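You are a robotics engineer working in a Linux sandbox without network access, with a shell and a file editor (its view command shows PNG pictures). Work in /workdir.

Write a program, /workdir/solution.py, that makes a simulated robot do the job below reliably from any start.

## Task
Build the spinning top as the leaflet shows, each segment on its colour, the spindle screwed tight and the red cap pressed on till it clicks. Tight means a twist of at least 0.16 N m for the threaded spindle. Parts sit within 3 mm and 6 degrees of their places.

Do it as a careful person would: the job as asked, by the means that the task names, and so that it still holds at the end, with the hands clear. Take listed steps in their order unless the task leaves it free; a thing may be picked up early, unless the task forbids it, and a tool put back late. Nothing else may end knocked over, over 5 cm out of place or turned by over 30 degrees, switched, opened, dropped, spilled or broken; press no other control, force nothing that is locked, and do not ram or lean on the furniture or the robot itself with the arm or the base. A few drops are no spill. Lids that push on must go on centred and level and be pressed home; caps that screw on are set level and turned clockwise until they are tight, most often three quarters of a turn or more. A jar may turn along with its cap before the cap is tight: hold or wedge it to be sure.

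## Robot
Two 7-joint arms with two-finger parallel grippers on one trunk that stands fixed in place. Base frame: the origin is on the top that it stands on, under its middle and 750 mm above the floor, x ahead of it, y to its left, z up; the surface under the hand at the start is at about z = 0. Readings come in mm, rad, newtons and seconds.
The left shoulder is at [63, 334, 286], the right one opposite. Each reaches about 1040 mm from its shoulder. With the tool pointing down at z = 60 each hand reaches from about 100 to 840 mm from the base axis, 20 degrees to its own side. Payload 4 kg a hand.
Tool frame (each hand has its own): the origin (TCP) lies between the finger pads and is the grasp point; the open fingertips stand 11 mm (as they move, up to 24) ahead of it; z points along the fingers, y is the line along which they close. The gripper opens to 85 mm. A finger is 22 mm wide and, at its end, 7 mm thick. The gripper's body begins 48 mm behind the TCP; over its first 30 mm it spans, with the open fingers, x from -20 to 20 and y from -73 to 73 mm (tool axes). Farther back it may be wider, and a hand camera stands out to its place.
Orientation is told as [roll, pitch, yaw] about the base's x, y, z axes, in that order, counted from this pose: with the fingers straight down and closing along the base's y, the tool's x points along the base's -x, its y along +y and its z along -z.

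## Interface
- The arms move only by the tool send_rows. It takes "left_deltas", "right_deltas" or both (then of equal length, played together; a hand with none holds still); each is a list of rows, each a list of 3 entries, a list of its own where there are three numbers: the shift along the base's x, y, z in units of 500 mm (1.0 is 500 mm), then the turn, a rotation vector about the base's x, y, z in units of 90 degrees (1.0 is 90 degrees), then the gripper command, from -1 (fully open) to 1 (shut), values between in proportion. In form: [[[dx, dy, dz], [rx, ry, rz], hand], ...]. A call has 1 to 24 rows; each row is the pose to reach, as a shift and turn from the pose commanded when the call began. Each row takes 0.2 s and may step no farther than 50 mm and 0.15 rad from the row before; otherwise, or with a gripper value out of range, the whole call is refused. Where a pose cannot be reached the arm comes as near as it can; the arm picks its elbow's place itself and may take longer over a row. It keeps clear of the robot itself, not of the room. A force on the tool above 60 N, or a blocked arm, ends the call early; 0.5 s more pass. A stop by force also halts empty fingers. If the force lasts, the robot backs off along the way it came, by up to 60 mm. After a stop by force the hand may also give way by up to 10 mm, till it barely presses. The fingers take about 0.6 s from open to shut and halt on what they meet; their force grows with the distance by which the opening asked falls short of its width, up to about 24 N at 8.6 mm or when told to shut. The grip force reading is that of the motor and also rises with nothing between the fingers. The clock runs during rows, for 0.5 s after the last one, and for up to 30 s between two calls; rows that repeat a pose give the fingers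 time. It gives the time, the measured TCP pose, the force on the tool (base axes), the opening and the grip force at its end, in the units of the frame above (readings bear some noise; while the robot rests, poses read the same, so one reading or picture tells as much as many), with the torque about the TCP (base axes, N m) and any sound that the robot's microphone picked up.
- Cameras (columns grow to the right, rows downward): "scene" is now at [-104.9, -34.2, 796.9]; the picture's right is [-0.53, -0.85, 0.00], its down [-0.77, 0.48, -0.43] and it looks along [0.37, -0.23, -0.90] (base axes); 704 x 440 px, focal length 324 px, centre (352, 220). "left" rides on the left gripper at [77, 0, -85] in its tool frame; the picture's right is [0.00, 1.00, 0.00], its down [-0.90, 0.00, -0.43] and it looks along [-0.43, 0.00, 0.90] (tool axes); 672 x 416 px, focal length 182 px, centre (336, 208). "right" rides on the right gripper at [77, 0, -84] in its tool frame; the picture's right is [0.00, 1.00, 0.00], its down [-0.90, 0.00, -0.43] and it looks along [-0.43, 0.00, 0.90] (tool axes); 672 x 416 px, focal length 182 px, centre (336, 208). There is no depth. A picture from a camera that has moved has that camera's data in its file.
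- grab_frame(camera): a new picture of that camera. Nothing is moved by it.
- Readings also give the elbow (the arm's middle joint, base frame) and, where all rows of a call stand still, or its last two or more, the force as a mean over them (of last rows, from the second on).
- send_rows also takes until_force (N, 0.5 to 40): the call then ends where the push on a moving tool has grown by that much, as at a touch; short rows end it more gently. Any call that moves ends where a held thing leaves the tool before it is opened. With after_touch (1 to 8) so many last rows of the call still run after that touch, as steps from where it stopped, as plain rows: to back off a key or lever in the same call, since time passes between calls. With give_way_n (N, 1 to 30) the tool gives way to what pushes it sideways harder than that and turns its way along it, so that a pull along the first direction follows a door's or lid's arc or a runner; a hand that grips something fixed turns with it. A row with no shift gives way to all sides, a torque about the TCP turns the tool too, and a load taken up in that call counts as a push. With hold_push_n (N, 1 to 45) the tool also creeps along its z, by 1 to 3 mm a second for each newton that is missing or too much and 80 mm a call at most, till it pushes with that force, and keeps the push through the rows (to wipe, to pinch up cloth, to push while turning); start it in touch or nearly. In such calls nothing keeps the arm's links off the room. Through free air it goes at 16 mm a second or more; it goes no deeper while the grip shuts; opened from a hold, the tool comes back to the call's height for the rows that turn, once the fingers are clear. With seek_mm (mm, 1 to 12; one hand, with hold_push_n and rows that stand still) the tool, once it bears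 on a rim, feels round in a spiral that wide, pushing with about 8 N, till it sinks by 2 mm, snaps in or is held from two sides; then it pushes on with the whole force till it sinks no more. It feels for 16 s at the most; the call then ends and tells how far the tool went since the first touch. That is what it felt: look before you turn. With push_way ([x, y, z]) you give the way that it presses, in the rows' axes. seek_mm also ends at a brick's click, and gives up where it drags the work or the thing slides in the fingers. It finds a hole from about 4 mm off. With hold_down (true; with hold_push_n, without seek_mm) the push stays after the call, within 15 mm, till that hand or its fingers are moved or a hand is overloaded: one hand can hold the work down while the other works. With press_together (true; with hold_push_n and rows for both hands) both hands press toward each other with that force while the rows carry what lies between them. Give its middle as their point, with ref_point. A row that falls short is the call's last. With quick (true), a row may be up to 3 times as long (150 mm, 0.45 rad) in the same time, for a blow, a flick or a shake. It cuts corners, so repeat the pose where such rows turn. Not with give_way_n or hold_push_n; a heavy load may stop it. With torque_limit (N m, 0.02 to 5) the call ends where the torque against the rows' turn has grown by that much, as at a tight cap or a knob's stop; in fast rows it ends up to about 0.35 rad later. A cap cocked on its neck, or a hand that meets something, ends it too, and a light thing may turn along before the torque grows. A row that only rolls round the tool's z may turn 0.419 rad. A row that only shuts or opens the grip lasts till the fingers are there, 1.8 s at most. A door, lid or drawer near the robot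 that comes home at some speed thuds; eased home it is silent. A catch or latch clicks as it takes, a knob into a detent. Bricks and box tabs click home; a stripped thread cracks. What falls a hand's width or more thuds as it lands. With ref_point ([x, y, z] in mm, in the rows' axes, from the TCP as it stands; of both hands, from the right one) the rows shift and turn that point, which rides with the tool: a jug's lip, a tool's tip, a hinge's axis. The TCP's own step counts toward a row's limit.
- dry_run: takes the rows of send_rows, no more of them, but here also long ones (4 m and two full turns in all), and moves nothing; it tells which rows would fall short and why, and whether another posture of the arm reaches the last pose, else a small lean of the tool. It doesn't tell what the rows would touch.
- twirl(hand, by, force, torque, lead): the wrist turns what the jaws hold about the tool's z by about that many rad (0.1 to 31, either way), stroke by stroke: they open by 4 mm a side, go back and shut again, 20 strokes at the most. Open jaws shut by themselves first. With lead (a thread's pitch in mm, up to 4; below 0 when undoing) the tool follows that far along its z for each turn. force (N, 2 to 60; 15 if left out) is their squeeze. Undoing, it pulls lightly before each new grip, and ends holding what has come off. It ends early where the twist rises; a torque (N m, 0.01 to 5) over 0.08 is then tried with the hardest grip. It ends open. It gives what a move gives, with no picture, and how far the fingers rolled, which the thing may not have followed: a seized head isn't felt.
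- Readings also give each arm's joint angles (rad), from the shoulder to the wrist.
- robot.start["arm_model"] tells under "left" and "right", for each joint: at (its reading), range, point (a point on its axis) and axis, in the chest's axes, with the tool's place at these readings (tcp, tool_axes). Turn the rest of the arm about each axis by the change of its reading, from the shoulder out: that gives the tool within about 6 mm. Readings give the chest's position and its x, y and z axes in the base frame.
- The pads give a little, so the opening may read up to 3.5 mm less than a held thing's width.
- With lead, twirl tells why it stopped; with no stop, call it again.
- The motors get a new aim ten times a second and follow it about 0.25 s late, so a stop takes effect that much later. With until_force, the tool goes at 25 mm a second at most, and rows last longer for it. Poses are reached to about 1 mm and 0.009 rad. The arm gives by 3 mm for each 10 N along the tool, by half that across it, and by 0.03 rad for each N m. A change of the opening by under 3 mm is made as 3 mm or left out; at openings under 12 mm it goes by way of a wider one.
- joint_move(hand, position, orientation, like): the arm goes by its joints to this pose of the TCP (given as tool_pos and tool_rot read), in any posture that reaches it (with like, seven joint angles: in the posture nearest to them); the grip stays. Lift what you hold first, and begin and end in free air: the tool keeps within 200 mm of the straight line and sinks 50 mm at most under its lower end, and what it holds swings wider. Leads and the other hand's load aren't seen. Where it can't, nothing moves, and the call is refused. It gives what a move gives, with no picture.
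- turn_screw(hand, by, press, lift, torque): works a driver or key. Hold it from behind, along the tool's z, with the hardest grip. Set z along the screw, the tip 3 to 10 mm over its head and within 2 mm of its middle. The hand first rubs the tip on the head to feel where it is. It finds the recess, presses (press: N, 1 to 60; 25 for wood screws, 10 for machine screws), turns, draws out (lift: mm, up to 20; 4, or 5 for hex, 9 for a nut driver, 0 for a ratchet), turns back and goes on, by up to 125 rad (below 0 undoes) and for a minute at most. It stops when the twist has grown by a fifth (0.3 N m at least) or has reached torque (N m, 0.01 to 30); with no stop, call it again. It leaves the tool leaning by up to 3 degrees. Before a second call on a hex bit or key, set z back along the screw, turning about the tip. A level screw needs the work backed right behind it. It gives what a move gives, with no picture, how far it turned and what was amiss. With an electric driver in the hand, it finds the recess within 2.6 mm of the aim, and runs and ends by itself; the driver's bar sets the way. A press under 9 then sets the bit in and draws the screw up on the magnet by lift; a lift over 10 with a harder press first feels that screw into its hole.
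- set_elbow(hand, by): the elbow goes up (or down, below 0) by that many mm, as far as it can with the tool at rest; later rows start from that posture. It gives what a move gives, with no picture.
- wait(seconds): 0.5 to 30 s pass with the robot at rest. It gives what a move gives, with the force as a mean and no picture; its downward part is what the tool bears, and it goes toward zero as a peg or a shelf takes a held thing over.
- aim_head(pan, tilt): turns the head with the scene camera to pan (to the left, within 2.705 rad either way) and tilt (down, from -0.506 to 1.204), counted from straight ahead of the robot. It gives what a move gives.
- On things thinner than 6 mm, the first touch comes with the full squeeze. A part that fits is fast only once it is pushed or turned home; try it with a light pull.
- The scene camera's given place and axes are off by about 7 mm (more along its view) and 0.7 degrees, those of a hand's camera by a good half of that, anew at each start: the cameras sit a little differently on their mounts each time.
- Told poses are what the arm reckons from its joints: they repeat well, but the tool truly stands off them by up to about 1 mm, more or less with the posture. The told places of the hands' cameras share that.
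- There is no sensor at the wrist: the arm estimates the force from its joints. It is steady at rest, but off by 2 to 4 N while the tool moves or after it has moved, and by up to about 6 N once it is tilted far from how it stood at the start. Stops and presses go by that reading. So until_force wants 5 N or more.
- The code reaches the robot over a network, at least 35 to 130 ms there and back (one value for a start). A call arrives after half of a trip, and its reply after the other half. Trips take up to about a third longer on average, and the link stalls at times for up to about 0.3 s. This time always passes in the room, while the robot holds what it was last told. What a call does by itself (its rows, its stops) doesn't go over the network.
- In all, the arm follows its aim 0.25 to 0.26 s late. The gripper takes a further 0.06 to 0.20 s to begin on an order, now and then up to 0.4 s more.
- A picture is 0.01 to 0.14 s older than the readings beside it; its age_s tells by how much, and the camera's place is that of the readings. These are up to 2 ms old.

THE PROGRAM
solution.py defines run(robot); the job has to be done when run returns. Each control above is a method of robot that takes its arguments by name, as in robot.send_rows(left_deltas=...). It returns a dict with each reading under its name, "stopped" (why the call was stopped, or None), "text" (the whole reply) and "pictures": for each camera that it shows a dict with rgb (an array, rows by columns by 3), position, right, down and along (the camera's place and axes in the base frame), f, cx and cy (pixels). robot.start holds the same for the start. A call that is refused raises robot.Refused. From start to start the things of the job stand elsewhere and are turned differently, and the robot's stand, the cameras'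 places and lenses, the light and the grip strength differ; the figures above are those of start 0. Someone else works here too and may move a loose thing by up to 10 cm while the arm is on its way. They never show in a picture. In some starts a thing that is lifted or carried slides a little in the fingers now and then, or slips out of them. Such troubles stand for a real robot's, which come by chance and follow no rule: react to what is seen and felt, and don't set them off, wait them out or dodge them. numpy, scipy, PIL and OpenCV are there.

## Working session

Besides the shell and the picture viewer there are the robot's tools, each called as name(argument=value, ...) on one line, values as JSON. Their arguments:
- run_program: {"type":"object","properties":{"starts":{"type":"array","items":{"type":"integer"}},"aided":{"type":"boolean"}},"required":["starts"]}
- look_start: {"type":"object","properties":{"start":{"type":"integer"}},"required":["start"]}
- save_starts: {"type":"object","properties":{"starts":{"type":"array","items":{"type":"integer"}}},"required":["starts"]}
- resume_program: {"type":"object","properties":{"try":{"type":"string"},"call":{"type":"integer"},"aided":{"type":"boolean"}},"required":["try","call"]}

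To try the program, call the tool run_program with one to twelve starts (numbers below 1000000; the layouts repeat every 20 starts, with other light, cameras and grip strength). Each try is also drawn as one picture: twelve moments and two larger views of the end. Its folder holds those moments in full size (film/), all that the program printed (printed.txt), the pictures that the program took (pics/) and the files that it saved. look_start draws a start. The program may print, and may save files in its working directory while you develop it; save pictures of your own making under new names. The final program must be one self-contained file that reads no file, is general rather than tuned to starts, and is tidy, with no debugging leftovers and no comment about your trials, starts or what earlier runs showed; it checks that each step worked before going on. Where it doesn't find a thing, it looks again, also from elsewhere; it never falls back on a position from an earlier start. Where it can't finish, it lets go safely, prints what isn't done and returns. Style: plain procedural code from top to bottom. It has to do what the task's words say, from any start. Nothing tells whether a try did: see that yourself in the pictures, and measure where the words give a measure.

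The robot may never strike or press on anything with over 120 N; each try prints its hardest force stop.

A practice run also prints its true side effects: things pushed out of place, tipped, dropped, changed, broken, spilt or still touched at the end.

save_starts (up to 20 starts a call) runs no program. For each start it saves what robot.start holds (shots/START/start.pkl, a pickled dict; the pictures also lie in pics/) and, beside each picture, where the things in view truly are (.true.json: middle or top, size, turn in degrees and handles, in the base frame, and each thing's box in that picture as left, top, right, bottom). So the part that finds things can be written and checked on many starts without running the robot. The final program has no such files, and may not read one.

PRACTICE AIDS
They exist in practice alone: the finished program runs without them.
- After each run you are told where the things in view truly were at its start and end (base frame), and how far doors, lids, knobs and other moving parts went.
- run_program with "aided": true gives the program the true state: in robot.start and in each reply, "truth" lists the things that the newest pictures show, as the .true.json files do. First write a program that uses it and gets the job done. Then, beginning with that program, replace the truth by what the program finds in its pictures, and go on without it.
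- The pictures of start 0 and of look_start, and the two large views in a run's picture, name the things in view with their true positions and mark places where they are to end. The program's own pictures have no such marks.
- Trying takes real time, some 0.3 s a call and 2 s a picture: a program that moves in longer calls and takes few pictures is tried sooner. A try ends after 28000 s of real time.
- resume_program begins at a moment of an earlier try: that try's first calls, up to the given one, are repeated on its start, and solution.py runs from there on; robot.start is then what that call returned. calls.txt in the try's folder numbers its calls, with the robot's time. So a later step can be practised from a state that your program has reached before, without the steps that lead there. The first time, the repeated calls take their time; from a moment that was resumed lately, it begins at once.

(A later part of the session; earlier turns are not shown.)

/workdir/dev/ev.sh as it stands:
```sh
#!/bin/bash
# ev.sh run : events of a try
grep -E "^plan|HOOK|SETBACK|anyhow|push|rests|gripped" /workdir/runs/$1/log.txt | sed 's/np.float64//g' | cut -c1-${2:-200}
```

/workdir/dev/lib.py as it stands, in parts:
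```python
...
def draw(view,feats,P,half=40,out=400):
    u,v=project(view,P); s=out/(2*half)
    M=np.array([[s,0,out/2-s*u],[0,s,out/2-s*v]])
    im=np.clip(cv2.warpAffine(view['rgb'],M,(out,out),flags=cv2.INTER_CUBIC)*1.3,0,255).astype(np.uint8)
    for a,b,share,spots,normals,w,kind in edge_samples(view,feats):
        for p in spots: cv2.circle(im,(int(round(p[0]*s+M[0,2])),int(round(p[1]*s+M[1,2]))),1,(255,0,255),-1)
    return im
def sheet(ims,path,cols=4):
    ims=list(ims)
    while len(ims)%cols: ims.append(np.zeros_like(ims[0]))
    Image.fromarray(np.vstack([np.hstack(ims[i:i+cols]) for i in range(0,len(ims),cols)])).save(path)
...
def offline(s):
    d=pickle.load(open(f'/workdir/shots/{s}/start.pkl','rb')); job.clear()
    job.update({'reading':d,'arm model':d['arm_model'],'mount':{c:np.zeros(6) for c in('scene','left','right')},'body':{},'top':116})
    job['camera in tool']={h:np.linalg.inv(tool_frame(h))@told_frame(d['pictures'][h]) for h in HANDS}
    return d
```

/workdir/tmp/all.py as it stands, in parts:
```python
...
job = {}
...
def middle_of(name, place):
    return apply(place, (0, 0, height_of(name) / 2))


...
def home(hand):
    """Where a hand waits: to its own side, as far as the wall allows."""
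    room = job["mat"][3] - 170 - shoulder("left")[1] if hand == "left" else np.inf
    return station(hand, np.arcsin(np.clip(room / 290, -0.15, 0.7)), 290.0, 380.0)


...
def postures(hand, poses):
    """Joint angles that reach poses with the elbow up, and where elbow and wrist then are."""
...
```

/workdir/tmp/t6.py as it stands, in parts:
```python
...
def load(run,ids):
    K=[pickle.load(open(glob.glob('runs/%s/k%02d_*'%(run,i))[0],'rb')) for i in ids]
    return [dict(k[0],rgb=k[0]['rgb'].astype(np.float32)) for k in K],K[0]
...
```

```bash
cd /workdir; grep -A60 "HOOK cap" runs/037_start7/log.txt | cut -c1-230 | grep -v "away" | head -50; echo; dev/ev.sh 037_start5 220 | sed -n '/HOOK red/,$p' | grep -v "gripped" | sed 's/, (. segment.*//' | head -90
```

```text
  HOOK cap 74.0
SETBACK the cap slipped out of the fingers 1654.5
  rests [('end cap', [148.0, -282.0, 13.0], 8.0, 112)]
  after [ -0.36   0.42 164.  ] 0.25 ('TRUE', [148.0, -282.0, 13.0], 8.0, 112)
  colour 0.22
  anyhow cap [(0.49, 0.49, 108), (0.45, 0.45, 96), (0.43, 0.43, 93), (0.42, 0.42, 83)] [242.81  61.73 112.21] ('TRUE', [148.0, -282.0, 13.0], 8.0, 112)
search ['cap'] {'cap': [159.0, -275.0]}
  dry left hand would fall short: row 15, 16, 17, 18, 19, 20, 21, 22, 23, 24 (row 15: joint 1 at its end (1 is at the shoulder); short by 21.0 mm and 0.017 rad; another posture of the arm reaches the last p [269.8  536.9  379.8   
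  dry left hand would fall short: row 16, 17, 18, 19, 20, 21, 22, 23, 24 (row 16: joint 1 at its end (1 is at the shoulder); short by 36.0 mm and 0.0 rad; another posture of the arm reaches the last pose) [269.8  536.9  379.8   -2
  dry left hand would fall short: row 15, 16, 17, 18, 19, 20, 21, 22, 23, 24 (row 15: joint 1 at its end (1 is at the shoulder); short by 23.0 mm and 0.0 rad; another posture of the arm reaches the last pos [269.8  536.9  379.8   
  dry left hand would fall short: row 15, 16, 17, 18, 19, 20, 21, 22, 23, 24 (row 15: joint 1 at its end (1 is at the shoulder); short by 20.0 mm and 0.017 rad; another posture of the arm reaches the last p [269.8  536.9  379.8   
  dry left hand would fall short: row 16, 17, 18, 19, 20, 21, 22, 23, 24 (row 16: joint 1 at its end (1 is at the shoulder); short by 26.0 mm and 0.017 rad; another posture of the arm reaches the last pose) [269.8  536.9  379.8   
  no travel left [269.8  536.9  379.8   -2.37   0.  ] [ 159.24 -275.38  100.      3.67    0.  ] [66.36  4.35]
  dry left hand would fall short: row 15, 16, 17, 18, 19, 20, 21, 22, 23, 24 (row 15: joint 1 at its end (1 is at the shoulder); short by 24.0 mm and 0.035 rad; another posture of the arm reaches the last p [269.8  536.9  379.8   
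  dry left hand would fall short: row 16, 17, 18, 19, 20, 21, 22, 23, 24 (row 16: joint 1 at its end (1 is at the shoulder); short by 34.0 mm and 0.035 rad; another posture of the arm reaches the last pose) [269.8  536.9  379.8   
  dry left hand would fall short: row 15, 16, 17, 18, 19, 20, 21, 22, 23, 24 (row 15: joint 1 at its end (1 is at the shoulder); short by 23.0 mm and 0.017 rad; another posture of the arm reaches the last p [269.8  536.9  379.8   
  dry left hand would fall short: row 15, 16, 17, 18, 19, 20, 21, 22, 23, 24 (row 15: joint 1 at its end (1 is at the shoulder); short by 20.0 mm and 0.035 rad; another posture of the arm reaches the last p [269.8  536.9  379.8   
  dry left hand would fall short: row 16, 17, 18, 19, 20, 21, 22, 23, 24 (row 16: joint 1 at its end (1 is at the shoulder); short by 26.0 mm and 0.035 rad; another posture of the arm reaches the last pose) [269.8  536.9  379.8   
  no travel left [269.8  536.9  379.8   -2.37   0.  ] [ 159.24 -275.38  100.      2.88    0.  ] [66.36  4.35]
  dry left hand would fall short: row 15, 16, 17, 18, 19, 20, 21, 22, 23, 24 (row 15: joint 1 at its end (1 is at the shoulder); short by 24.0 mm and 0.035 rad; another posture of the arm reaches the last p [269.8  536.9  379.8   
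  dry left hand would fall short: row 16, 17, 18, 19, 20, 21, 22, 23, 24 (row 16: joint 1 at its end (1 is at the shoulder); short by 34.0 mm and 0.035 rad; another posture of the arm reaches the last pose) [269.8  536.9  379.8   
  dry left hand would fall short: row 15, 16, 17, 18, 19, 20, 21, 22, 23, 24 (row 15: joint 1 at its end (1 is at the shoulder); short by 23.0 mm and 0.017 rad; another posture of the arm reaches the last p [269.8  536.9  379.8   
  dry left hand would fall short: row 15, 16, 17, 18, 19, 20, 21, 22, 23, 24 (row 15: joint 1 at its end (1 is at the shoulder); short by 20.0 mm and 0.035 rad; another posture of the arm reaches the last p [269.8  536.9  379.8   
  dry left hand would fall short: row 16, 17, 18, 19, 20, 21, 22, 23, 24 (row 16: joint 1 at its end (1 is at the shoulder); short by 26.0 mm and 0.035 rad; another posture of the arm reaches the last pose) [269.8  536.9  379.8   
  no travel left [269.8  536.9  379.8   -2.37   0.  ] [ 159.24 -275.38  100.      2.88    0.  ] [66.36  4.35]
  dry left hand would fall short: row 15, 16, 17, 18, 19, 20, 21, 22, 23, 24 (row 15: joint 1 at its end (1 is at the shoulder); short by 10.0 mm and 0.0 rad; no clear posture reaches the last pose from her [269.8  536.9  379.8   
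  dry left hand would fall short: row 16, 17, 18, 19, 20, 21, 22, 23, 24 (row 16: joint 1 at its end (1 is at the shoulder); short by 27.0 mm and 0.0 rad; no clear posture reaches the last pose from here; i [269.8  536.9  379.8   
  dry left hand would fall short: row 15, 16, 17, 18, 19, 20, 21, 22, 23, 24 (row 15: joint 1 at its end (1 is at the shoulder); short by 6.0 mm and 0.0 rad; no clear posture reaches the last pose from here [269.8  536.9  379.8   
  dry left hand would fall short: row 15, 16, 17, 18, 19, 20, 21, 22, 23, 24 (row 15: joint 1 at its end (1 is at the shoulder); short by 10.0 mm and 0.0 rad; no clear posture reaches the last pose from her [269.8  536.9  379.8   
  dry left hand would fall short: row 16, 17, 18, 19, 20, 21, 22, 23, 24 (row 16: joint 1 at its end (1 is at the shoulder); short by 27.0 mm and 0.0 rad; no clear posture reaches the last pose from here; i [269.8  536.9  379.8   
  no travel left [269.8  536.9  379.8   -2.37   0.  ] [ 159.24 -275.38  150.      3.67    0.  ] [66.36  4.19]
  dry left hand would fall short: row 15, 16, 17, 18, 19, 20, 21, 22, 23, 24 (row 15: joint 1 at its end (1 is at the shoulder); short by 10.0 mm and 0.017 rad; another posture of the arm reaches the last p [269.8  536.9  379.8   
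  dry left hand would fall short: row 16, 17, 18, 19, 20, 21, 22, 23, 24 (row 16: joint 1 at its end (1 is at the shoulder); short by 27.0 mm and 0.017 rad; another posture of the arm reaches the last pose) [269.8  536.9  379.8   
  dry left hand would fall short: row 15, 16, 17, 18, 19, 20, 21, 22, 23, 24 (row 15: joint 1 at its end (1 is at the shoulder); short by 7.0 mm and 0.0 rad; another posture of the arm reaches the last pose [269.8  536.9  379.8   
  dry left hand would fall short: row 15, 16, 17, 18, 19, 20, 21, 22, 23, 24 (row 15: joint 1 at its end (1 is at the shoulder); short by 10.0 mm and 0.017 rad; another posture of the arm reaches the last p [269.8  536.9  379.8   
  dry left hand would fall short: row 16, 17, 18, 19, 20, 21, 22, 23, 24 (row 16: joint 1 at its end (1 is at the shoulder); short by 27.0 mm and 0.017 rad; another posture of the arm reaches the last pose) [269.8  536.9  379.8   
  no travel left [269.8  536.9  379.8   -2.37   0.  ] [ 159.24 -275.38  150.      2.88    0.  ] [66.36  4.19]
  dry left hand would fall short: row 15, 16, 17, 18, 19, 20, 21, 22, 23, 24 (row 15: joint 1 at its end (1 is at the shoulder); short by 10.0 mm and 0.017 rad; another posture of the arm reaches the last p [269.8  536.9  379.8   
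  dry left hand would fall short: row 16, 17, 18, 19, 20, 21, 22, 23, 24 (row 16: joint 1 at its end (1 is at the shoulder); short by 27.0 mm and 0.017 rad; another posture of the arm reaches the last pose) [269.8  536.9  379.8   
  dry left hand would fall short: row 15, 16, 17, 18, 19, 20, 21, 22, 23, 24 (row 15: joint 1 at its end (1 is at the shoulder); short by 7.0 mm and 0.0 rad; another posture of the arm reaches the last pose [269.8  536.9  379.8   
  dry left hand would fall short: row 15, 16, 17, 18, 19, 20, 21, 22, 23, 24 (row 15: joint 1 at its end (1 is at the shoulder); short by 10.0 mm and 0.017 rad; another posture of the arm reaches the last p [269.8  536.9  379.8   
  dry left hand would fall short: row 16, 17, 18, 19, 20, 21, 22, 23, 24 (row 16: joint 1 at its end (1 is at the shoulder); short by 27.0 mm and 0.017 rad; another posture of the arm reaches the last pose) [269.8  536.9  379.8   
  no travel left [269.8  536.9  379.8   -2.37   0.  ] [ 159.24 -275.38  150.      2.88    0.  ] [66.36  4.19]
  dry left hand would fall short: row 15, 16, 17, 18, 19, 20, 21, 22, 23, 24 (row 15: joint 1 at its end (1 is at the shoulder); short by 11.0 mm and 0.0 rad; no clear posture reaches the last pose from her [269.8  536.9  379.8   
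  dry left hand would fall short: row 16, 17, 18, 19, 20, 21, 22, 23, 24 (row 16: joint 1 at its end (1 is at the shoulder); short by 22.0 mm and 0.0 rad; no clear posture reaches the last pose from here; i [269.8  536.9  379.8   
  dry left hand would fall short: row 16, 17, 18, 19, 20, 21, 22, 23, 24 (row 16: joint 1 at its end (1 is at the shoulder); short by 44.0 mm and 0.017 rad; no clear posture reaches the last pose from here; [269.8  536.9  379.8   
  dry left hand would fall short: row 15, 16, 17, 18, 19, 20, 21, 22, 23, 24 (row 15: joint 1 at its end (1 is at the shoulder); short by 11.0 mm and 0.0 rad; no clear posture reaches the last pose from her [269.8  536.9  379.8   
  dry left hand would fall short: row 16, 17, 18, 19, 20, 21, 22, 23, 24 (row 16: joint 1 at its end (1 is at the shoulder); short by 22.0 mm and 0.0 rad; no clear posture reaches the last pose from here; i [269.8  536.9  379.8   
  no travel left [269.8  536.9  379.8   -2.37   0.  ] [ 159.24 -275.38  230.      3.67    0.  ] [66.36  4.92]
  dry left hand would fall short: row 15, 16, 17, 18, 19, 20, 21, 22, 23, 24 (row 15: joint 1 at its end (1 is at the shoulder); short by 11.0 mm and 0.017 rad; another posture of the arm reaches the last p [269.8  536.9  379.8   

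  HOOK red 62.0
SETBACK the red slipped out of the fingers 281.6
  rests [(' segment', [148.0, 352.0, 10.0], 49.0, 0)
  anyhow red [(0.2, 0.36, 81), (0.19, 0.35, 82), (0.18, 0.31, 97), (0.13, 0.3, 80)] [281.36  73.4   41.61] ('TRUE', [148.0, 352.0, 10.0], 49.0, 0)
SETBACK no way to grip the red was found 335.4
  rests [(' segment', [148.0, 352.0, 10.0], 49.0, 0)
  anyhow red [(0.23, 0.36, 95), (0.18, 0.33, 97), (0.17, 0.29, 97), (0.06, 0.23, 81)] [284.79  72.01  41.7 ] ('TRUE', [148.0, 352.0, 10.0], 49.0, 0)
SETBACK no way to grip the red was found 428.0
  rests [(' segment', [148.0, 352.0, 10.0], 49.0, 0)
  anyhow red [(0.23, 0.33, 97), (0.22, 0.33, 96), (0.14, 0.29, 85), (0.08, 0.23, 83)] [285.2   71.32  40.25] ('TRUE', [148.0, 352.0, 10.0], 49.0, 0)
  anyhow red [(0.69, 0.3, 94), (0.67, 0.27, 95), (0.66, 0.26, 97), (0.63, 0.24, 94)] [ 361.11 -171.77   -0.48] ('TRUE', [405.0, 391.0, 10.0], -120.0, 0)
SETBACK the red is not where it was seen 495.5
  rests [(' segment', [148.0, 352.0, 10.0], 49.0, 0)
  anyhow red [(0.24, 0.37, 97), (0.17, 0.34, 88), (0.16, 0.3, 98), (0.08, 0.23, 102)] [283.25  72.74  45.78] ('TRUE', [148.0, 352.0, 10.0], 49.0, 0)
SETBACK the red is not to be seen 631.3
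  rests [(' segment', [148.0, 352.0, 10.0], 49.0, 0)
  anyhow red [(0.2, 0.34, 97), (0.17, 0.31, 96), (0.14, 0.29, 100), (0.07, 0.24, 83)] [283.98  72.01  42.87] ('TRUE', [148.0, 352.0, 10.0], 49.0, 0)
SETBACK no way to grip the red was found 678.1
  rests [(' segment', [148.0, 352.0, 10.0], 49.0, 0)
  anyhow red [(0.23, 0.37, 98), (0.18, 0.31, 96), (0.15, 0.29, 96), (0.04, 0.22, 81)] [283.78  72.08  44.49] ('TRUE', [148.0, 352.0, 10.0], 49.0, 0)
  anyhow red [(0.7, 0.29, 94), (0.66, 0.26, 90), (0.64, 0.23, 97), (0.62, 0.22, 100)] [ 360.85 -171.93   -1.47] ('TRUE', [405.0, 391.0, 10.0], -120.0, 0)
SETBACK the red is not where it was seen 740.6
  rests [(' segment', [148.0, 352.0, 10.0], 49.0, 0)
  anyhow red [(0.22, 0.35, 99), (0.18, 0.33, 97), (0.13, 0.26, 97), (0.03, 0.22, 84)] [284.83  71.58  43.69] ('TRUE', [148.0, 352.0, 10.0], 49.0, 0)
plan red left 180 -45 45 [141.07, 394.88, 30.04, 4.84, -0.79]
plan red right 120 -20 -20 [146.43, 349.14, 36.28, 2.93, -0.35]
plan red right 0 0 fit [294.74, 279.99, 34.0, 0.52, 0.0]
plan red right 0 0 fit [295.19, 280.05, 34.0, 0.53, 0.0]
plan red right 0 0 fit [257.13, 337.37, 34.0, 0.55, 0.0]
plan yellow left 180 0 fit [408.8, 398.4, 34.0, 1.06, 0.0]
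plan blue left 270 -20 -20 [261.3, 465.24, 36.28, 3.83, -0.35]
plan blue left 0 0 fit [329.8, 525.13, 34.0, -1.04, 0.0]
plan lid right 0 0 fit [373.81, -51.16, 47.11, -0.3, 0.0]
  HOOK lid 0.0
SETBACK the lid slipped out of the fingers 1130.4
  rests [('dome lid', [294.0, 107.0, 113.0], -93.0, 28)]
  anyhow lid [(1.53, 0.7, 31), (1.5, 0.68, 31)] [294.31 107.78 113.46] ('TRUE', [294.0, 107.0, 113.0], -93.0, 28)
plan lid left 180 -16 15 [299.91, 97.5, 142.77, 2.07, -0.28]
plan lid left 0 0 fit [365.01, 315.19, 47.11, -3.92, 0.0]
SETBACK the lid slipped out of the fingers 1242.0
  rests [('dome lid', [369.0, 315.0, 18.0], 77.0, 0)]
  anyhow lid [(0.38, 0.38, 71), (0.34, 0.34, 85)] [309.68 106.34  75.36] ('TRUE', [369.0, 315.0, 18.0], 77.0, 0)
plan lid left 60 0 fit [368.21, 314.71, 47.11, 1.33, 0.0]
plan spindle left 180 -40 60 [166.53, 55.73, 27.83, 2.21, -0.7]
plan spindle right 45 0 fit [365.7, -35.34, 27.52, 1.58, 0.0]
  HOOK spindle 42.0
SETBACK the spindle slipped out of the fingers 1430.1
  rests [(' spindle', [278.0, 36.0, 10.0], 84.0, 100)]
  anyhow spindle [(0.49, 0.34, 19), (0.38, 0.38, 2), (0.27, 0.27, 177), (0.23, 0.24, 175)] [278.39  49.59  57.01] ('TRUE', [278.0, 36.0, 10.0], 84.0, 100)
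  push spindle left [235.44  51.46  38.53   7.33  -0.35] [ 66.68 -38.5    0.  ]
  pushed [ 67.36 -38.36  -0.43  -6.28   0.01] [0.6 0.6 1.7]
SETBACK no way to grip the spindle was found 1542.6
  rests [(' spindle', [301.0, 31.0, 10.0], 89.0, 100)]
  push spindle left [350.91  42.26  28.63   2.09  -0.7 ] [-66.68 -38.5    0.  ]
  pushed [-67.21 -37.86   0.07  -6.28  -0.  ] [0.4 0.7 1.7]
SETBACK no way to grip the spindle was found 1614.3
  rests [(' spindle', [241.0, -13.0, 10.0], 117.0, 100)]
plan spindle left 180 -30 70 [232.28, -17.79, 28.71, 0.5, -0.52]
plan spindle right 300 0 fit [416.94, -54.0, 27.52, 6.02, 0.0]
plan sleeve right 0 0 fit [246.92, -152.77, 38.25, 0.05, 0.0]
  HOOK sleeve 53.0
SETBACK the sleeve slipped out of the fingers 2056.8
  rests [('p sleeve', [315.0, 49.0, 24.0], -116.0, 0)]
  anyhow sleeve [(0.39, 0.39, 9), (0.31, 0.31, 6), (0.29, 0.29, 172), (0.28, 0.28, 172)] [291.29 110.17 116.77] ('TRUE', [315.0, 49.0, 24.0], -116.0, 0)
  anyhow sleeve [(0.9, 0.58, 2), (0.88, 0.55, 178), (0.84, 0.51, 3), (0.73, 0.41, 7)] [316.04  50.14  23.07] ('TRUE', [315.0, 49.0, 24.0], -116.0, 0)
SETBACK the sleeve is not where it was seen 2133.4
  rests [('p sleeve', [315.0, 49.0, 24.0], -116.0, 0)]
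  anyhow sleeve [(0.38, 0.38, 3), (0.34, 0.34, 177), (0.3, 0.3, 178), (0.25, 0.25, 6)] [294.77 112.35 115.45] ('TRUE', [315.0, 49.0, 24.0], -116.0, 0)
SETBACK the sleeve is not to be seen 2293.0
  rests [('p sleeve', [315.0, 49.0, 24.0], -116.0, 0)]
  anyhow sleeve [(0.37, 0.37, 9), (0.31, 0.31, 1), (0.3, 0.3, 8), (0.26, 0.26, 174)] [291.38 111.75 125.64] ('TRUE', [315.0, 49.0, 24.0], -116.0, 0)
  anyhow sleeve [(0.9, 0.59, 180), (0.88, 0.57, 2), (0.85, 0.55, 179), (0.8, 0.5, 3)] [315.76  50.32  24.62] ('TRUE', [315.0, 49.0, 24.0], -116.0, 0)
SETBACK the sleeve is not where it was seen 2354.6
  rests [('p sleeve', [315.0, 49.0, 24.0], -116.0, 0)]
  anyhow sleeve [(0.4, 0.4, 176), (0.37, 0.37, 3), (0.33, 0.33, 173), (0.3, 0.3, 175)] [293.28 109.28 106.43] ('TRUE', [315.0, 49.0, 24.0], -116.0, 0)
SETBACK the sleeve is not to be seen 2479.9
  rests [('p sleeve', [315.0, 49.0, 24.0], -116.0, 0)]
  anyhow sleeve [(0.38, 0.38, 175), (0.32, 0.32, 171), (0.3, 0.3, 175), (0.27, 0.27, 5)] [292.25 110.82 113.71] ('TRUE', [315.0, 49.0, 24.0], -116.0, 0)
  anyhow sleeve [(0.87, 0.55, 179), (0.84, 0.53, 3), (0.82, 0.51, 5), (0.79, 0.48, 6)] [315.98  50.33  23.84] ('TRUE', [315.0, 49.0, 24.0], -116.0, 0)
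SETBACK no way to grip the sleeve was found 2544.0
  rests [('p sleeve', [315.0, 49.0, 24.0], -116.0, 0)]
  anyhow sleeve [(0.9, 0.59, 178), (0.89, 0.57, 179), (0.87, 0.54, 179), (0.6, 0.32, 5)] [315.75  50.03  23.54] ('TRUE', [315.0, 49.0, 24.0], -116.0, 0)
SETBACK no way to grip the sleeve was found 2583.3
  rests [('p sleeve', [315.0, 49.0, 24.0], -116.0, 0)]
  anyhow sleeve [(0.94, 0.63, 179), (0.88, 0.57, 177), (0.84, 0.53, 3), (0.82, 0.52, 178)] [315.93  50.47  25.01] ('TRUE', [315.0, 49.0, 24.0], -116.0, 0)
SETBACK the sleeve is not where it was seen 2625.3
  rests [('p sleeve', [315.0, 49.0, 24.0], -116.0, 0)]
  anyhow sleeve [(0.36, 0.36, 3), (0.33, 0.33, 10), (0.3, 0.3, 176), (0.29, 0.29, 4)] [292.73 110.19 106.37] ('TRUE', [315.0, 49.0, 24.0], -116.0, 0)
SETBACK the sleeve is not to be seen 2750.5
  rests [('p sleeve', [315.0, 49.0, 24.0], -116.0, 0)]
```

```bash
cd /workdir; grep -A400 "HOOK cap" runs/037_start7/log.txt | cut -c1-200 | grep -v "away\|dry\|no travel" | head -24; tail -400 runs/037_start7/log.txt | grep dry | cut -c1-420 | tail -3; python3 - <<'EOF'
exec(open('/workdir/dev/lib.py').read())
ims=[]
for r,pat,n in (('037_start1','red_after',3),('037_start2','ballast_inspect',0),('037_start3','lid_inspect',3),('037_start3','lid_measure',-2),('037_start5','sleeve_inspect',3)):
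    fs=sorted(glob.glob('runs/%s/k*%s.pkl'%(r,pat)),key=lambda f:int(f.split('/k')[1].split('_')[0]))
    for f in (fs[:n] if n>=0 else fs[1:1-n]):
        v,nm,p,b=pickle.load(open(f,'rb')); v['rgb']=v['rgb'].astype(np.float32)
        ims.append(draw(v,[],middle_of(nm,p),100,330))
sheet(ims,'tmp/a.png',4)
EOF
ls runs/037_start2/pics | grep png | sed -n 12,24p
```

```text
  HOOK cap 74.0
SETBACK the cap slipped out of the fingers 1654.5
  rests [('end cap', [148.0, -282.0, 13.0], 8.0, 112)]
  after [ -0.36   0.42 164.  ] 0.25 ('TRUE', [148.0, -282.0, 13.0], 8.0, 112)
  colour 0.22
  anyhow cap [(0.49, 0.49, 108), (0.45, 0.45, 96), (0.43, 0.43, 93), (0.42, 0.42, 83)] [242.81  61.73 112.21] ('TRUE', [148.0, -282.0, 13.0], 8.0, 112)
search ['cap'] {'cap': [159.0, -275.0]}
  measure cap 3 [([148.5, -280.48, 0.0], 0, 0, 0.87), ([148.56, -280.5, 0.0], 0, 0, 0.87)] 1725.2 ('TRUE', [148.0, -282.0, 13.0], 8.0, 112)
plan cap right 345 -38 -38 [154.92, -277.0, 28.7, 3.64, -0.66]
  measure cap 1 [([142.12, -283.39, 0.0], 0, 0, 0.8), ([142.09, -283.37, 0.0], -137, 0, 0.77)] 1782.3 ('TRUE', [148.0, -282.0, 13.0], 8.0, 112)
  closer [-3.3  -0.84] 0.31 ('TRUE', [148.0, -282.0, 13.0], 8.0, 112)
plan cap right 30 -38 -38 [144.2, -276.38, 28.7, -1.86, -0.66]
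  measure cap 1 [([149.48, -273.56, 20.21], -91, 146, 1.2), ([149.38, -273.63, 20.21], -90, 146, 1.15)] 1869.2 ('TRUE', [148.0, -282.0, 13.0], 8.0, 112)
  dry left hand would fall short: row 2, 3, 4, 5, 6, 7, 8, 9, 10, 11, 12, 13, 14, 15, 16, 17, 18, 19, 20, 21, 22, 23, 24 (row 2: joint 7 at its end (1 is at the shoulder); short by 48.0 mm and 0.07 rad; ano [ 152.8  -273.6   178.      1.02    0.66] [ 267.14 -243.52   28.61    0.26    0.66] [0.511, 1.431, -1.794, 1.648, -1.677, -1.121, 3.061]
  dry left hand would fall short: row 2, 3, 4, 5, 6, 7, 8, 9, 10, 11 (row 2: joint 7 at its end (1 is at the shoulder); short by 18.0 mm and 0.105 rad; another posture of the arm reaches the last pose) [ 152.8  -273.6   178.      1.02    0.66] [ 267.14 -243.52   28.61    0.26    0.66] [0.511, 1.431, -1.794, 1.648, -1.677, -1.121, 3.061]
  dry left hand would fall short: row 2, 3, 4, 5, 6, 7, 8, 9, 10, 11 (row 2: joint 7 at its end (1 is at the shoulder); short by 18.0 mm and 0.105 rad; another posture of the arm reaches the last pose) [ 152.8  -273.6   178.      1.02    0.66] [ 267.14 -243.52   28.61    0.26    0.66] [0.511, 1.431, -1.794, 1.648, -1.677, -1.121, 3.061]
061_scene.png
068_left.png
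070_left.png
075_left.png
091_scene.png
098_right.png
1003_right.png
1004_scene.png
1009_left.png
1010_scene.png
1015_right.png
1016_scene.png
1021_right.png
```

View /workdir/tmp/a.png

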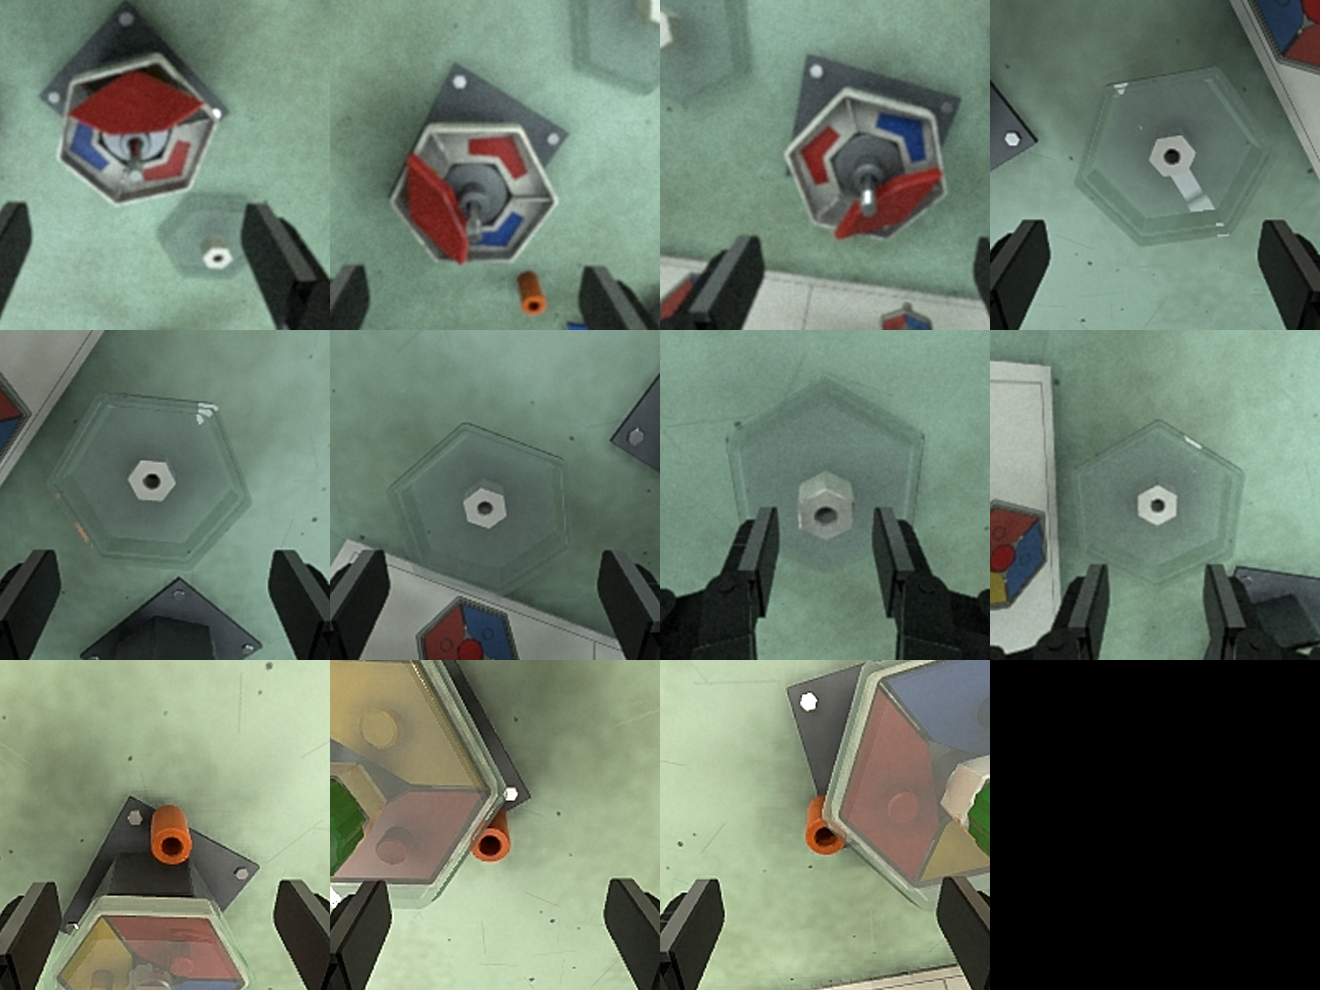

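```bash
cd /workdir; grep -n -A4000 "HOOK cap" runs/037_start7/log.txt | cut -c1-200 | grep -v "away\|dry\|no travel" | sed -n 14,50p; awk '/HOOK cap/{f=1} f' runs/037_start7/log.txt | grep dry | cut -c1-75 | sed 's/row [0-9, ]*(row [0-9]*//' | sort | uniq -c | sort -rn | head -5;  awk '/gripped/{n=NR} {a[NR]=$0} END{for(i=n-8;i<n+8;i++) print substr(a[i],1,420)}' runs/037_start7/log.txt; python3 - <<'EOF'
import cv2,numpy as np,glob
fs=sorted(glob.glob('/workdir/runs/037_start2/pics/*_[lr]*.png'),key=lambda f:int(f.split('/')[-1].split('_')[0]))
fs=[f for f in fs if 90<int(f.split('/')[-1].split('_')[0])<115][:3]
im=[cv2.resize(cv2.imread(f)[110:290,236:436],None,fx=2.4,fy=2.4,interpolation=cv2.INTER_CUBIC) for f in fs]
cv2.imwrite('/workdir/tmp/a.png',np.hstack(im)); print(fs)
EOF
```

```text
1375-SETBACK no way to grip the cap was found 1901.7
1377-  rests [('end cap', [148.0, -282.0, 13.0], 8.0, 112)]
1378-search ['cap'] {'cap': [159.0, -275.0]}
1433-  measure cap 3 [([148.06, -280.49, 0.0], 0, 0, 0.88), ([148.14, -280.52, 0.0], 0, 0, 0.88)] 1929.1 ('TRUE', [148.0, -282.0, 13.0], 8.0, 112)
1620-plan cap right 300 -38 -38 [155.06, -282.57, 28.7, 2.85, -0.66]
1621-  measure cap 1 [([141.94, -278.29, 0.0], 0, 0, 0.76), ([143.22, -279.02, 0.0], 0, 0, 0.71)] 2023.9 ('TRUE', [148.0, -282.0, 13.0], 8.0, 112)
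1622-  closer [-4.24 -1.07] 0.49 ('TRUE', [148.0, -282.0, 13.0], 8.0, 112)
1839-plan cap right 345 -38 -38 [148.37, -274.81, 28.7, 3.64, -0.66]
1840-  measure cap 1 [([142.71, -282.79, 0.0], -137, 0, 0.84), ([142.85, -282.91, 0.0], 0, 0, 0.81)] 2127.3 ('TRUE', [148.0, -282.0, 13.0], 8.0, 112)
1841-  closer [-3.44 -1.01] 0.39 ('TRUE', [148.0, -282.0, 13.0], 8.0, 112)
2082-    > set_elbow [('left hand out of reach, approached as far as the arm can', 'row 1')] 2241.6
2083-plan cap left 195 38 38 [146.53, -276.57, 28.7, 1.02, 0.66]
2084-  measure cap 1 [([149.29, -280.07, 0.0], 0, 0, 0.96), ([149.19, -280.08, 0.0], -137, 0, 0.96)] 2241.6 ('TRUE', [148.0, -282.0, 13.0], 8.0, 112)
2085-    > set_elbow [('left hand out of reach, approached as far as the arm can', 'row 1')] 2244.4
2086-  closer [-1.  -0.5] 0.65 ('TRUE', [148.0, -282.0, 13.0], 8.0, 112)
2087-  gripped 27.2 24.8 [-0.4 -0.8  1.9]
2088-  held [-11.81   0.43  27.04] 0.43 ('TRUE', [3.3, -1.9, -0.7], 112, 145.5)
2107-SETBACK there is no free spot for the cap 2251.3
2126-SETBACK there is no free spot for the cap 2255.7
2145-SETBACK there is no free spot for the cap 2259.8
2164-SETBACK there is no free spot for the cap 2263.9
2183-SETBACK there is no free spot for the cap 2268.1
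2202-SETBACK there is no free spot for the cap 2271.9
2204-    > set_elbow [('left hand out of reach, approached as far as the arm can', 'row 1')] 2293.4
2205-    > set_elbow [('left hand out of reach, approached as far as the arm can', 'row 1')] 2298.3
2206-  rests [('end cap', [150.0, -283.0, 13.0], 13.0, 112)]
    333   dry left hand would fall short: row 15, 16, 17, 18, 19, 20, 21, 22, 23, 2
    261   dry left hand would fall short: row 16, 17, 18, 19, 20, 21, 22, 23, 24 (r
    211   dry left hand would fall short: row 14, 15, 16, 17, 18, 19, 20, 21, 22, 2
     91   dry left hand would fall short: 
     53   dry left hand would fall short: row 2, 3, 4, 5, 6, 7, 8, 9, 10, 11, 12, 1
  dry left hand would fall short: row 14, 15, 16, 17, 18, 19, 20, 21, 22, 23, 24 (row 14: joint 1 at its end (1 is at the shoulder); short by 11.0 mm and 0.017 rad; another posture of the arm reaches the la [269.8  536.8  379.7   -2.37   0.  ] [ 152.26 -283.05   27.76    3.11   -0.79] [0.641, -0.239, 1.145, 1.698, -2.92, -1.545, 2.855]
  dry left hand would fall short: row 15, 16, 17, 18, 19, 20, 21, 22, 23, 24 (row 15: joint 1 at its end (1 is at the shoulder); short by 58.0 mm and 0.07 rad; another posture of the arm reaches the last po [269.8  536.8  379.7   -2.37   0.  ] [ 152.26 -283.05   27.76    3.11   -0.79] [0.641, -0.239, 1.145, 1.698, -2.92, -1.545, 2.855]
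  no travel left [269.8  536.8  379.7   -2.37   0.  ] [ 152.26 -283.05   97.76    3.11   -0.79] [66.46 20.71]
    > set_elbow [('left hand out of reach, approached as far as the arm can', 'row 1')] 2241.6
plan cap left 195 38 38 [146.53, -276.57, 28.7, 1.02, 0.66]
  measure cap 1 [([149.29, -280.07, 0.0], 0, 0, 0.96), ([149.19, -280.08, 0.0], -137, 0, 0.96)] 2241.6 ('TRUE', [148.0, -282.0, 13.0], 8.0, 112)
    > set_elbow [('left hand out of reach, approached as far as the arm can', 'row 1')] 2244.4
  closer [-1.  -0.5] 0.65 ('TRUE', [148.0, -282.0, 13.0], 8.0, 112)
  gripped 27.2 24.8 [-0.4 -0.8  1.9]
  held [-11.81   0.43  27.04] 0.43 ('TRUE', [3.3, -1.9, -0.7], 112, 145.5)
  dry left hand would fall short: row 2, 3, 4, 5, 6, 7, 8, 9, 10, 11, 12, 13 (row 2: joint 7 at its end (1 is at the shoulder); short by 9.0 mm and 0.087 rad; another posture of the arm reaches the last pos [ 152.5  -274.3    58.8     1.02    0.66] [ 197.31 -175.42   28.62    0.      0.66] [0.501, 1.396, -1.372, 1.716, -1.653, -0.693, 3.04]
  dry left hand would fall short: row 2, 3, 4, 5, 6, 7, 8, 9, 10, 11, 12, 13 (row 2: joint 7 at its end (1 is at the shoulder); short by 10.0 mm and 0.087 rad; another posture of the arm reaches the last po [ 152.5  -274.3    58.8     1.02    0.66] [ 197.31 -175.42   28.62    0.      0.66] [0.501, 1.396, -1.372, 1.716, -1.653, -0.693, 3.04]
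  dry left hand would fall short: row 3, 4, 5, 6, 7, 8, 9, 10, 11, 12, 13, 14, 15 (row 3: joint 7 at its end (1 is at the shoulder); short by 9.0 mm and 0.087 rad; another posture of the arm reaches the las [ 152.5  -274.3    84.4     1.02    0.66] [ 197.31 -175.42   28.62    0.      0.66] [0.501, 1.396, -1.372, 1.716, -1.653, -0.693, 3.04]
  dry left hand would fall short: row 3, 4, 5, 6, 7, 8, 9, 10, 11, 12, 13, 14, 15 (row 3: joint 7 at its end (1 is at the shoulder); short by 10.0 mm and 0.087 rad; another posture of the arm reaches the la [ 152.5  -274.3    84.4     1.02    0.66] [ 197.31 -175.42   28.62    0.      0.66] [0.501, 1.396, -1.372, 1.716, -1.653, -0.693, 3.04]
  dry left hand would fall short: row 5, 6, 7, 8, 9, 10, 11, 12, 13, 14, 15, 16, 17, 18, 19 (row 5: joint 7 at its end (1 is at the shoulder); short by 9.0 mm and 0.087 rad; another posture of the arm reach [ 152.5  -274.3    84.1     1.02    0.66] [ 197.31 -175.42   28.62    0.      0.66] [0.501, 1.396, -1.372, 1.716, -1.653, -0.693, 3.04]
  no travel left [ 152.5  -274.3    58.8     1.02    0.66] [ 197.31 -175.42   53.62    0.      0.66] [10.62 47.27]
['/workdir/runs/037_start2/pics/098_right.png', '/workdir/runs/037_start2/pics/103_right.png', '/workdir/runs/037_start2/pics/108_right.png']
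```

View /workdir/tmp/a.png

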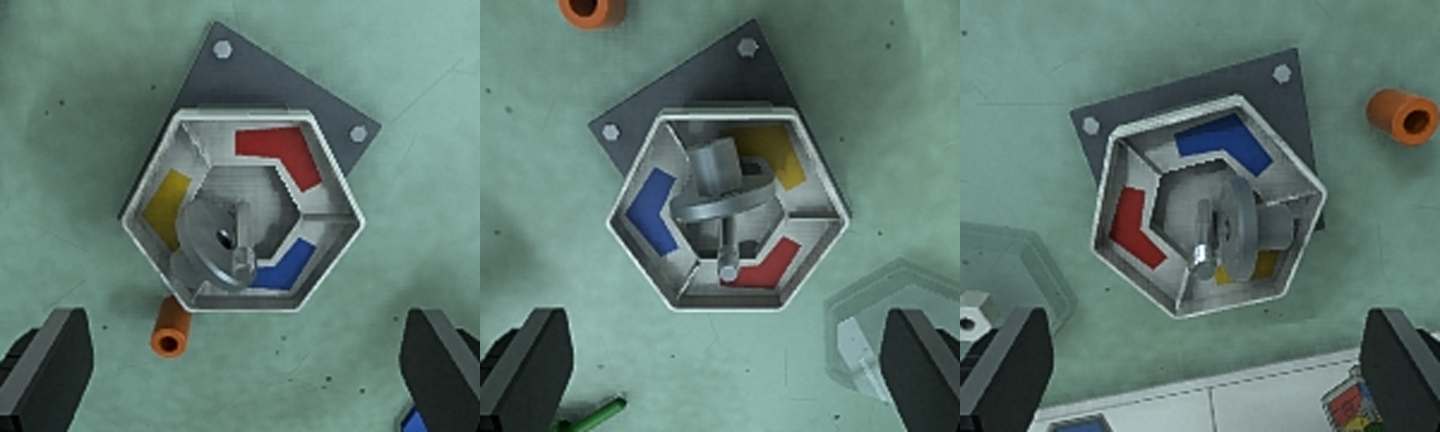

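```bash
cd /workdir; grep -n -m3 "dry left" runs/037_start7/log.txt | cut -c1-420; grep -n "plan.*left\|joint_move\|^    >" runs/037_start7/log.txt | head -30 | cut -c1-250; grep -c joint_move runs/037_start7/calls.txt; grep -l "\-2\.9[0-9]*, -1\.5" runs/*/log.txt; python3 - <<'EOF'
exec(open('/workdir/dev/lib.py').read())
d=offline(7); print(d['left_joint angles'], d['left_tool_pos'])
job['mat']=np.array([0,800,-560,720.]); print(home('left'), postures('left',[home('left')])[0])
EOF
head -12 runs/037_start7/calls.txt
```

```text
67:  dry left hand would fall short: row 23, 24 (row 23: joint 1, 7 at its end (1 is at the shoulder); short by 71.0 mm and 0.017 rad; another posture of the arm reaches the last pose) [384.2  425.4  121.6   -2.88  -0.52] [365.83 420.02  34.     0.79   0.  ] [-2.93, -0.876, -2.213, 1.635, -0.457, 1.466, 0.592]
68:  dry left hand would fall short: row 23, 24 (row 23: joint 1, 7 at its end (1 is at the shoulder); short by 71.0 mm and 0.017 rad; another posture of the arm reaches the last pose) [384.2  425.4  121.6   -2.88  -0.52] [365.83 420.02  34.     0.79   0.  ] [-2.93, -0.876, -2.213, 1.635, -0.457, 1.466, 0.592]
69:  dry left hand would fall short: row 23, 24 (row 23: joint 1, 7 at its end (1 is at the shoulder); short by 71.0 mm and 0.017 rad; another posture of the arm reaches the last pose) [384.2  425.4  121.6   -2.88  -0.52] [365.83 420.02  34.     0.79   0.  ] [-2.93, -0.876, -2.213, 1.635, -0.457, 1.466, 0.592]
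21:    > send_rows [('heard', 'thud')] 178.0
55:    > set_elbow [('left hand out of reach, approached as far as the arm can', 'row 1')] 373.9
56:plan blue left 150 -30 -30 [220.49, 416.31, 36.22, 3.72, -0.52]
58:    > set_elbow [('left hand out of reach, approached as far as the arm can', 'row 1')] 376.6
62:    > set_elbow [('left hand out of reach, approached as far as the arm can', 'row 1')] 387.9
66:    > set_elbow [('left hand out of reach, approached as far as the arm can', 'row 1')] 396.4
73:    > set_elbow [('left hand out of reach, approached as far as the arm can', 'row 1')] 404.9
74:plan blue left 180 0 fit [365.83, 420.02, 34.0, 3.93, 0.0]
76:    > set_elbow [('left hand out of reach, approached as far as the arm can', 'row 1')] 408.0
87:plan lid left 0 0 fit [130.41, -113.34, 47.11, -0.08, 0.0]
107:plan spindle left 180 -30 70 [322.5, -77.68, 28.71, 0.79, -0.52]
240:    > send_rows [('heard', 'thud')] 713.9
325:    > twirl [('fingers rolled', 16.232), ('strokes', 6)] 1033.1
327:    > twirl [('fingers rolled', 16.232), ('strokes', 6)] 1105.7
329:    > twirl [('fingers rolled', 5.253), ('strokes', 4)] 1144.4
331:    > twirl [('fingers rolled', 0.175), ('strokes', 2)] 1159.7
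333:    > twirl [('fingers rolled', 0.035), ('strokes', 2)] 1173.6
717:    > send_rows [('heard', 'thud')] 1364.3
958:    > send_rows [('heard', 'thud')] 1653.4
2082:    > set_elbow [('left hand out of reach, approached as far as the arm can', 'row 1')] 2241.6
2083:plan cap left 195 38 38 [146.53, -276.57, 28.7, 1.02, 0.66]
2085:    > set_elbow [('left hand out of reach, approached as far as the arm can', 'row 1')] 2244.4
2204:    > set_elbow [('left hand out of reach, approached as far as the arm can', 'row 1')] 2293.4
2205:    > set_elbow [('left hand out of reach, approached as far as the arm can', 'row 1')] 2298.3
22
runs/016_start6/log.txt
runs/022_start24/log.txt
runs/037_start5/log.txt
runs/037_start7/log.txt
[-2.258, -0.703, -1.241, 1.752, -0.658, 1.639, -2.08] [386.9, 381.3, 310.8]
[270.1  537.   380.     3.92   0.  ] [[-0.78 -0.06  0.    1.68  0.    1.52  0.  ]]
1 0.1 s grab_frame
2 1.2 s send_rows
3 2.1 s send_rows
4 9.1 s joint_move
5 16.8 s joint_move
6 18.1 s aim_head
7 18.3 s grab_frame
8 19.8 s send_rows
9 19.9 s dry_run
10 22.9 s send_rows
11 26.1 s send_rows
12 27.9 s set_elbow
```

```bash
cd /workdir; sed -n 50,90p runs/037_start7/log.txt | cut -c1-400; grep -o "\[[-0-9., ]*\]$" <(grep "dry left" runs/037_start7/log.txt) | uniq -c | head -20; grep -n "dry left" runs/037_start5/log.txt | head -3 | cut -c1-400;  grep -o "\[[-0-9., ]*\]$" <(grep "dry left" runs/037_start5/log.txt) | uniq -c | head -20
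```

```text
  over [-0.42 -0.81 20.8 ] 350.6
  down [264.6   72.04  63.8 ] [ 0.  -1.4  3.3] and): the force on the tool changed by as muc 12.0 353.1
  after [ 0.24 -0.11 64.  ] 0.77 ('TRUE', [269.0, 75.0, 74.0], 30.0, 0)
  colour 0.85
search ['blue'] {'lid': [130.0, -113.0], 'blue': [217.0, 414.0], 'spindle': [316.0, -69.0], 'sleeve': [261.0, -250.0], 'cap': [151.0, -310.0]}
    > set_elbow [('left hand out of reach, approached as far as the arm can', 'row 1')] 373.9
plan blue left 150 -30 -30 [220.49, 416.31, 36.22, 3.72, -0.52]
  measure blue 1 [([221.98, 414.78, 0.0], 60, 0, 1.22), ([222.01, 414.78, 0.0], 60, 0, 1.21)] 373.9 ('TRUE', [225.0, 419.0, 10.0], 60.0, 0)
    > set_elbow [('left hand out of reach, approached as far as the arm can', 'row 1')] 376.6
  closer [-0.19 -0.6 ] 0.89 ('TRUE', [225.0, 419.0, 10.0], 60.0, 0)
  gripped 12.0 25.0 [-0.5  0.1  0.2]
  held [14.44  0.95 33.25] 0.92 ('TRUE', [0.6, -0.6, -0.4], 0, -0.2)
    > set_elbow [('left hand out of reach, approached as far as the arm can', 'row 1')] 387.9
  aside [368.76 422.01  36.06   3.4   -0.52]
  hold 12.0 0.96 0.96 [0.  0.1 0. ] [-0. -0. -0.] 387.9 ('TRUE', [1.2, -0.3, -0.6], 0, -0.4) 
  down [ 0.84 -0.11 -0.16] [-0.4  0.4  0.6] True
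    > set_elbow [('left hand out of reach, approached as far as the arm can', 'row 1')] 396.4
  dry left hand would fall short: row 23, 24 (row 23: joint 1, 7 at its end (1 is at the shoulder); short by 71.0 mm and 0.017 rad; another posture of the arm reaches the last pose) [384.2  425.4  121.6   -2.88  -0.52] [365.83 420.02  34.     0.79   0.  ] [-2.93, -0.876, -2.213, 1.635, -0.457, 1.466, 0.592]
  dry left hand would fall short: row 23, 24 (row 23: joint 1, 7 at its end (1 is at the shoulder); short by 71.0 mm and 0.017 rad; another posture of the arm reaches the last pose) [384.2  425.4  121.6   -2.88  -0.52] [365.83 420.02  34.     0.79   0.  ] [-2.93, -0.876, -2.213, 1.635, -0.457, 1.466, 0.592]
  dry left hand would fall short: row 23, 24 (row 23: joint 1, 7 at its end (1 is at the shoulder); short by 71.0 mm and 0.017 rad; another posture of the arm reaches the last pose) [384.2  425.4  121.6   -2.88  -0.52] [365.83 420.02  34.     0.79   0.  ] [-2.93, -0.876, -2.213, 1.635, -0.457, 1.466, 0.592]
  dry left hand would fall short: row 23, 24 (row 23: joint 1, 7 at its end (1 is at the shoulder); short by 71.0 mm and 0.017 rad; another posture of the arm reaches the last pose) [384.2  425.4  121.6   -2.88  -0.52] [365.83 420.02  34.     0.79   0.  ] [-2.93, -0.876, -2.213, 1.635, -0.457, 1.466, 0.592]
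  dry left hand would fall short: row 23, 24 (row 23: joint 1, 7 at its end (1 is at the shoulder); short by 74.0 mm and 0.0 rad; another posture of the arm reaches the last pose) [384.2  425.4  140.8   -2.88  -0.52] [365.83 420.02  34.     0.79   0.  ] [-2.93, -0.876, -2.213, 1.635, -0.457, 1.466, 0.592]
  no travel left [384.2  425.4  121.6   -2.88  -0.52] [365.83 420.02 104.     0.79   0.  ] [75.28 59.22]
    > set_elbow [('left hand out of reach, approached as far as the arm can', 'row 1')] 404.9
plan blue left 180 0 fit [365.83, 420.02, 34.0, 3.93, 0.0]
  measure blue 1 [([365.61, 420.48, 0.0], 45, 0, 1.25), ([365.61, 420.47, 0.0], 45, 0, 1.25)] 404.9 ('TRUE', [370.0, 424.0, 10.0], 45.0, 0)
    > set_elbow [('left hand out of reach, approached as far as the arm can', 'row 1')] 408.0
  closer [-0.17 -0.5 ] 0.74 ('TRUE', [370.0, 424.0, 10.0], 45.0, 0)
  gripped 12.0 24.8 [-1.1 -0.2  0.6]
  held [ 0.46  0.56 34.2 ] 0.69 ('TRUE', [1.2, 0.1, -0.0], 0, 0.1)
  hold 12.0 0.92 0.90 [-0.  -0.2 -0.5] [ 0.  0. -0.] 428.9 ('TRUE', [0.3, -1.1, 0.1], 1, 0.2) 
  body [ 0.05 -0.18] -0.3 0.99
  over [ 0.35 -0.22 19.03] 435.6
  down [221.12  73.82  63.7 ] [0.  0.9 1.5] nd): the force on the tool changed by as much 12.0 438.1
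  after [ 0.83 -0.86 64.  ] 0.75 ('TRUE', [217.0, 75.0, 74.0], 150.0, 0)
  colour 0.87
search ['lid'] {'lid': [130.0, -113.0], 'spindle': [316.0, -69.0], 'sleeve': [261.0, -250.0], 'cap': [151.0, -310.0]}
plan lid left 0 0 fit [130.41, -113.34, 47.11, -0.08, 0.0]
  measure lid 1 [([129.16, -113.79, 0.0], -6, 0, 1.22), ([129.15, -113.81, 0.0], -6, 0, 1.2)] 471.4 ('TRUE', [129.0, -113.0, 18.0], 115.0, 0)
  closer [ 0.3 -0.1] 0.61 ('TRUE', [129.0, -113.0, 18.0], 115.0, 0)
  gripped 25.2 24.9 [-0.5  0.2  0.7]
      5 [-2.93, -0.876, -2.213, 1.635, -0.457, 1.466, 0.592]
    100 [0.623, -0.23, 1.14, 1.696, -2.929, -1.543, 2.868]
     15 [0.625, -0.232, 1.14, 1.696, -2.929, -1.545, 2.868]
     25 [0.625, -0.232, 1.14, 1.696, -2.927, -1.543, 2.866]
    305 [0.632, -0.236, 1.143, 1.696, -2.925, -1.545, 2.862]
     50 [0.635, -0.237, 1.143, 1.696, -2.923, -1.545, 2.859]
    100 [0.637, -0.237, 1.143, 1.696, -2.922, -1.545, 2.859]
    275 [0.639, -0.237, 1.145, 1.696, -2.922, -1.545, 2.857]
    105 [0.639, -0.239, 1.145, 1.696, -2.922, -1.545, 2.857]
    155 [0.641, -0.239, 1.145, 1.696, -2.922, -1.545, 2.857]
    180 [0.641, -0.239, 1.145, 1.698, -2.922, -1.545, 2.855]
    200 [0.641, -0.239, 1.145, 1.698, -2.92, -1.545, 2.855]
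     15 [0.501, 1.396, -1.372, 1.716, -1.653, -0.693, 3.04]
     15 [0.489, 1.372, -1.471, 1.702, -1.705, -0.789, 3.068]
     15 [0.487, 1.393, -1.559, 1.693, -1.695, -0.878, 3.063]
     15 [0.49, 1.41, -1.642, 1.681, -1.686, -0.963, 3.061]
     15 [0.499, 1.421, -1.719, 1.665, -1.682, -1.044, 3.061]
     15 [0.511, 1.431, -1.794, 1.648, -1.677, -1.121, 3.061]
261:  dry left hand would fall short: row 14, 15, 16, 17, 18, 19, 20, 21, 22, 23, 24 (row 14: joint 6, 7 at its end (1 is at the shoulder); short by 25.0 mm and 0.105 rad; another posture of the arm reaches the [270.4  536.5  380.2   -2.37   0.01] [ 246.92 -152.77   38.25    0.05    0.  ] [0.634, -0.236, 1.134, 1.698, -2.916, -1.545, 2.852]
262:  dry left hand would fall short: row 15, 16, 17, 18, 19, 20, 21, 22, 23, 24 (row 15: joint 1, 7 at its end (1 is at the shoulder); short by 7.0 mm and 0.035 rad; another posture of the arm reaches the last [270.4  536.5  380.2   -2.37   0.01] [ 246.92 -152.77   38.25    0.05    0.  ] [0.634, -0.236, 1.134, 1.698, -2.916, -1.545, 2.852]
263:  dry left hand would fall short: row 14, 15, 16, 17, 18, 19, 20, 21, 22, 23, 24 (row 14: joint 6, 7 at its end (1 is at the shoulder); short by 25.0 mm and 0.105 rad; another posture of the arm reaches the [270.4  536.5  380.2   -2.37   0.01] [ 246.92 -152.77   38.25    0.05    0.  ] [0.634, -0.236, 1.134, 1.698, -2.916, -1.545, 2.852]
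    105 [0.634, -0.236, 1.134, 1.698, -2.916, -1.545, 2.852]
```

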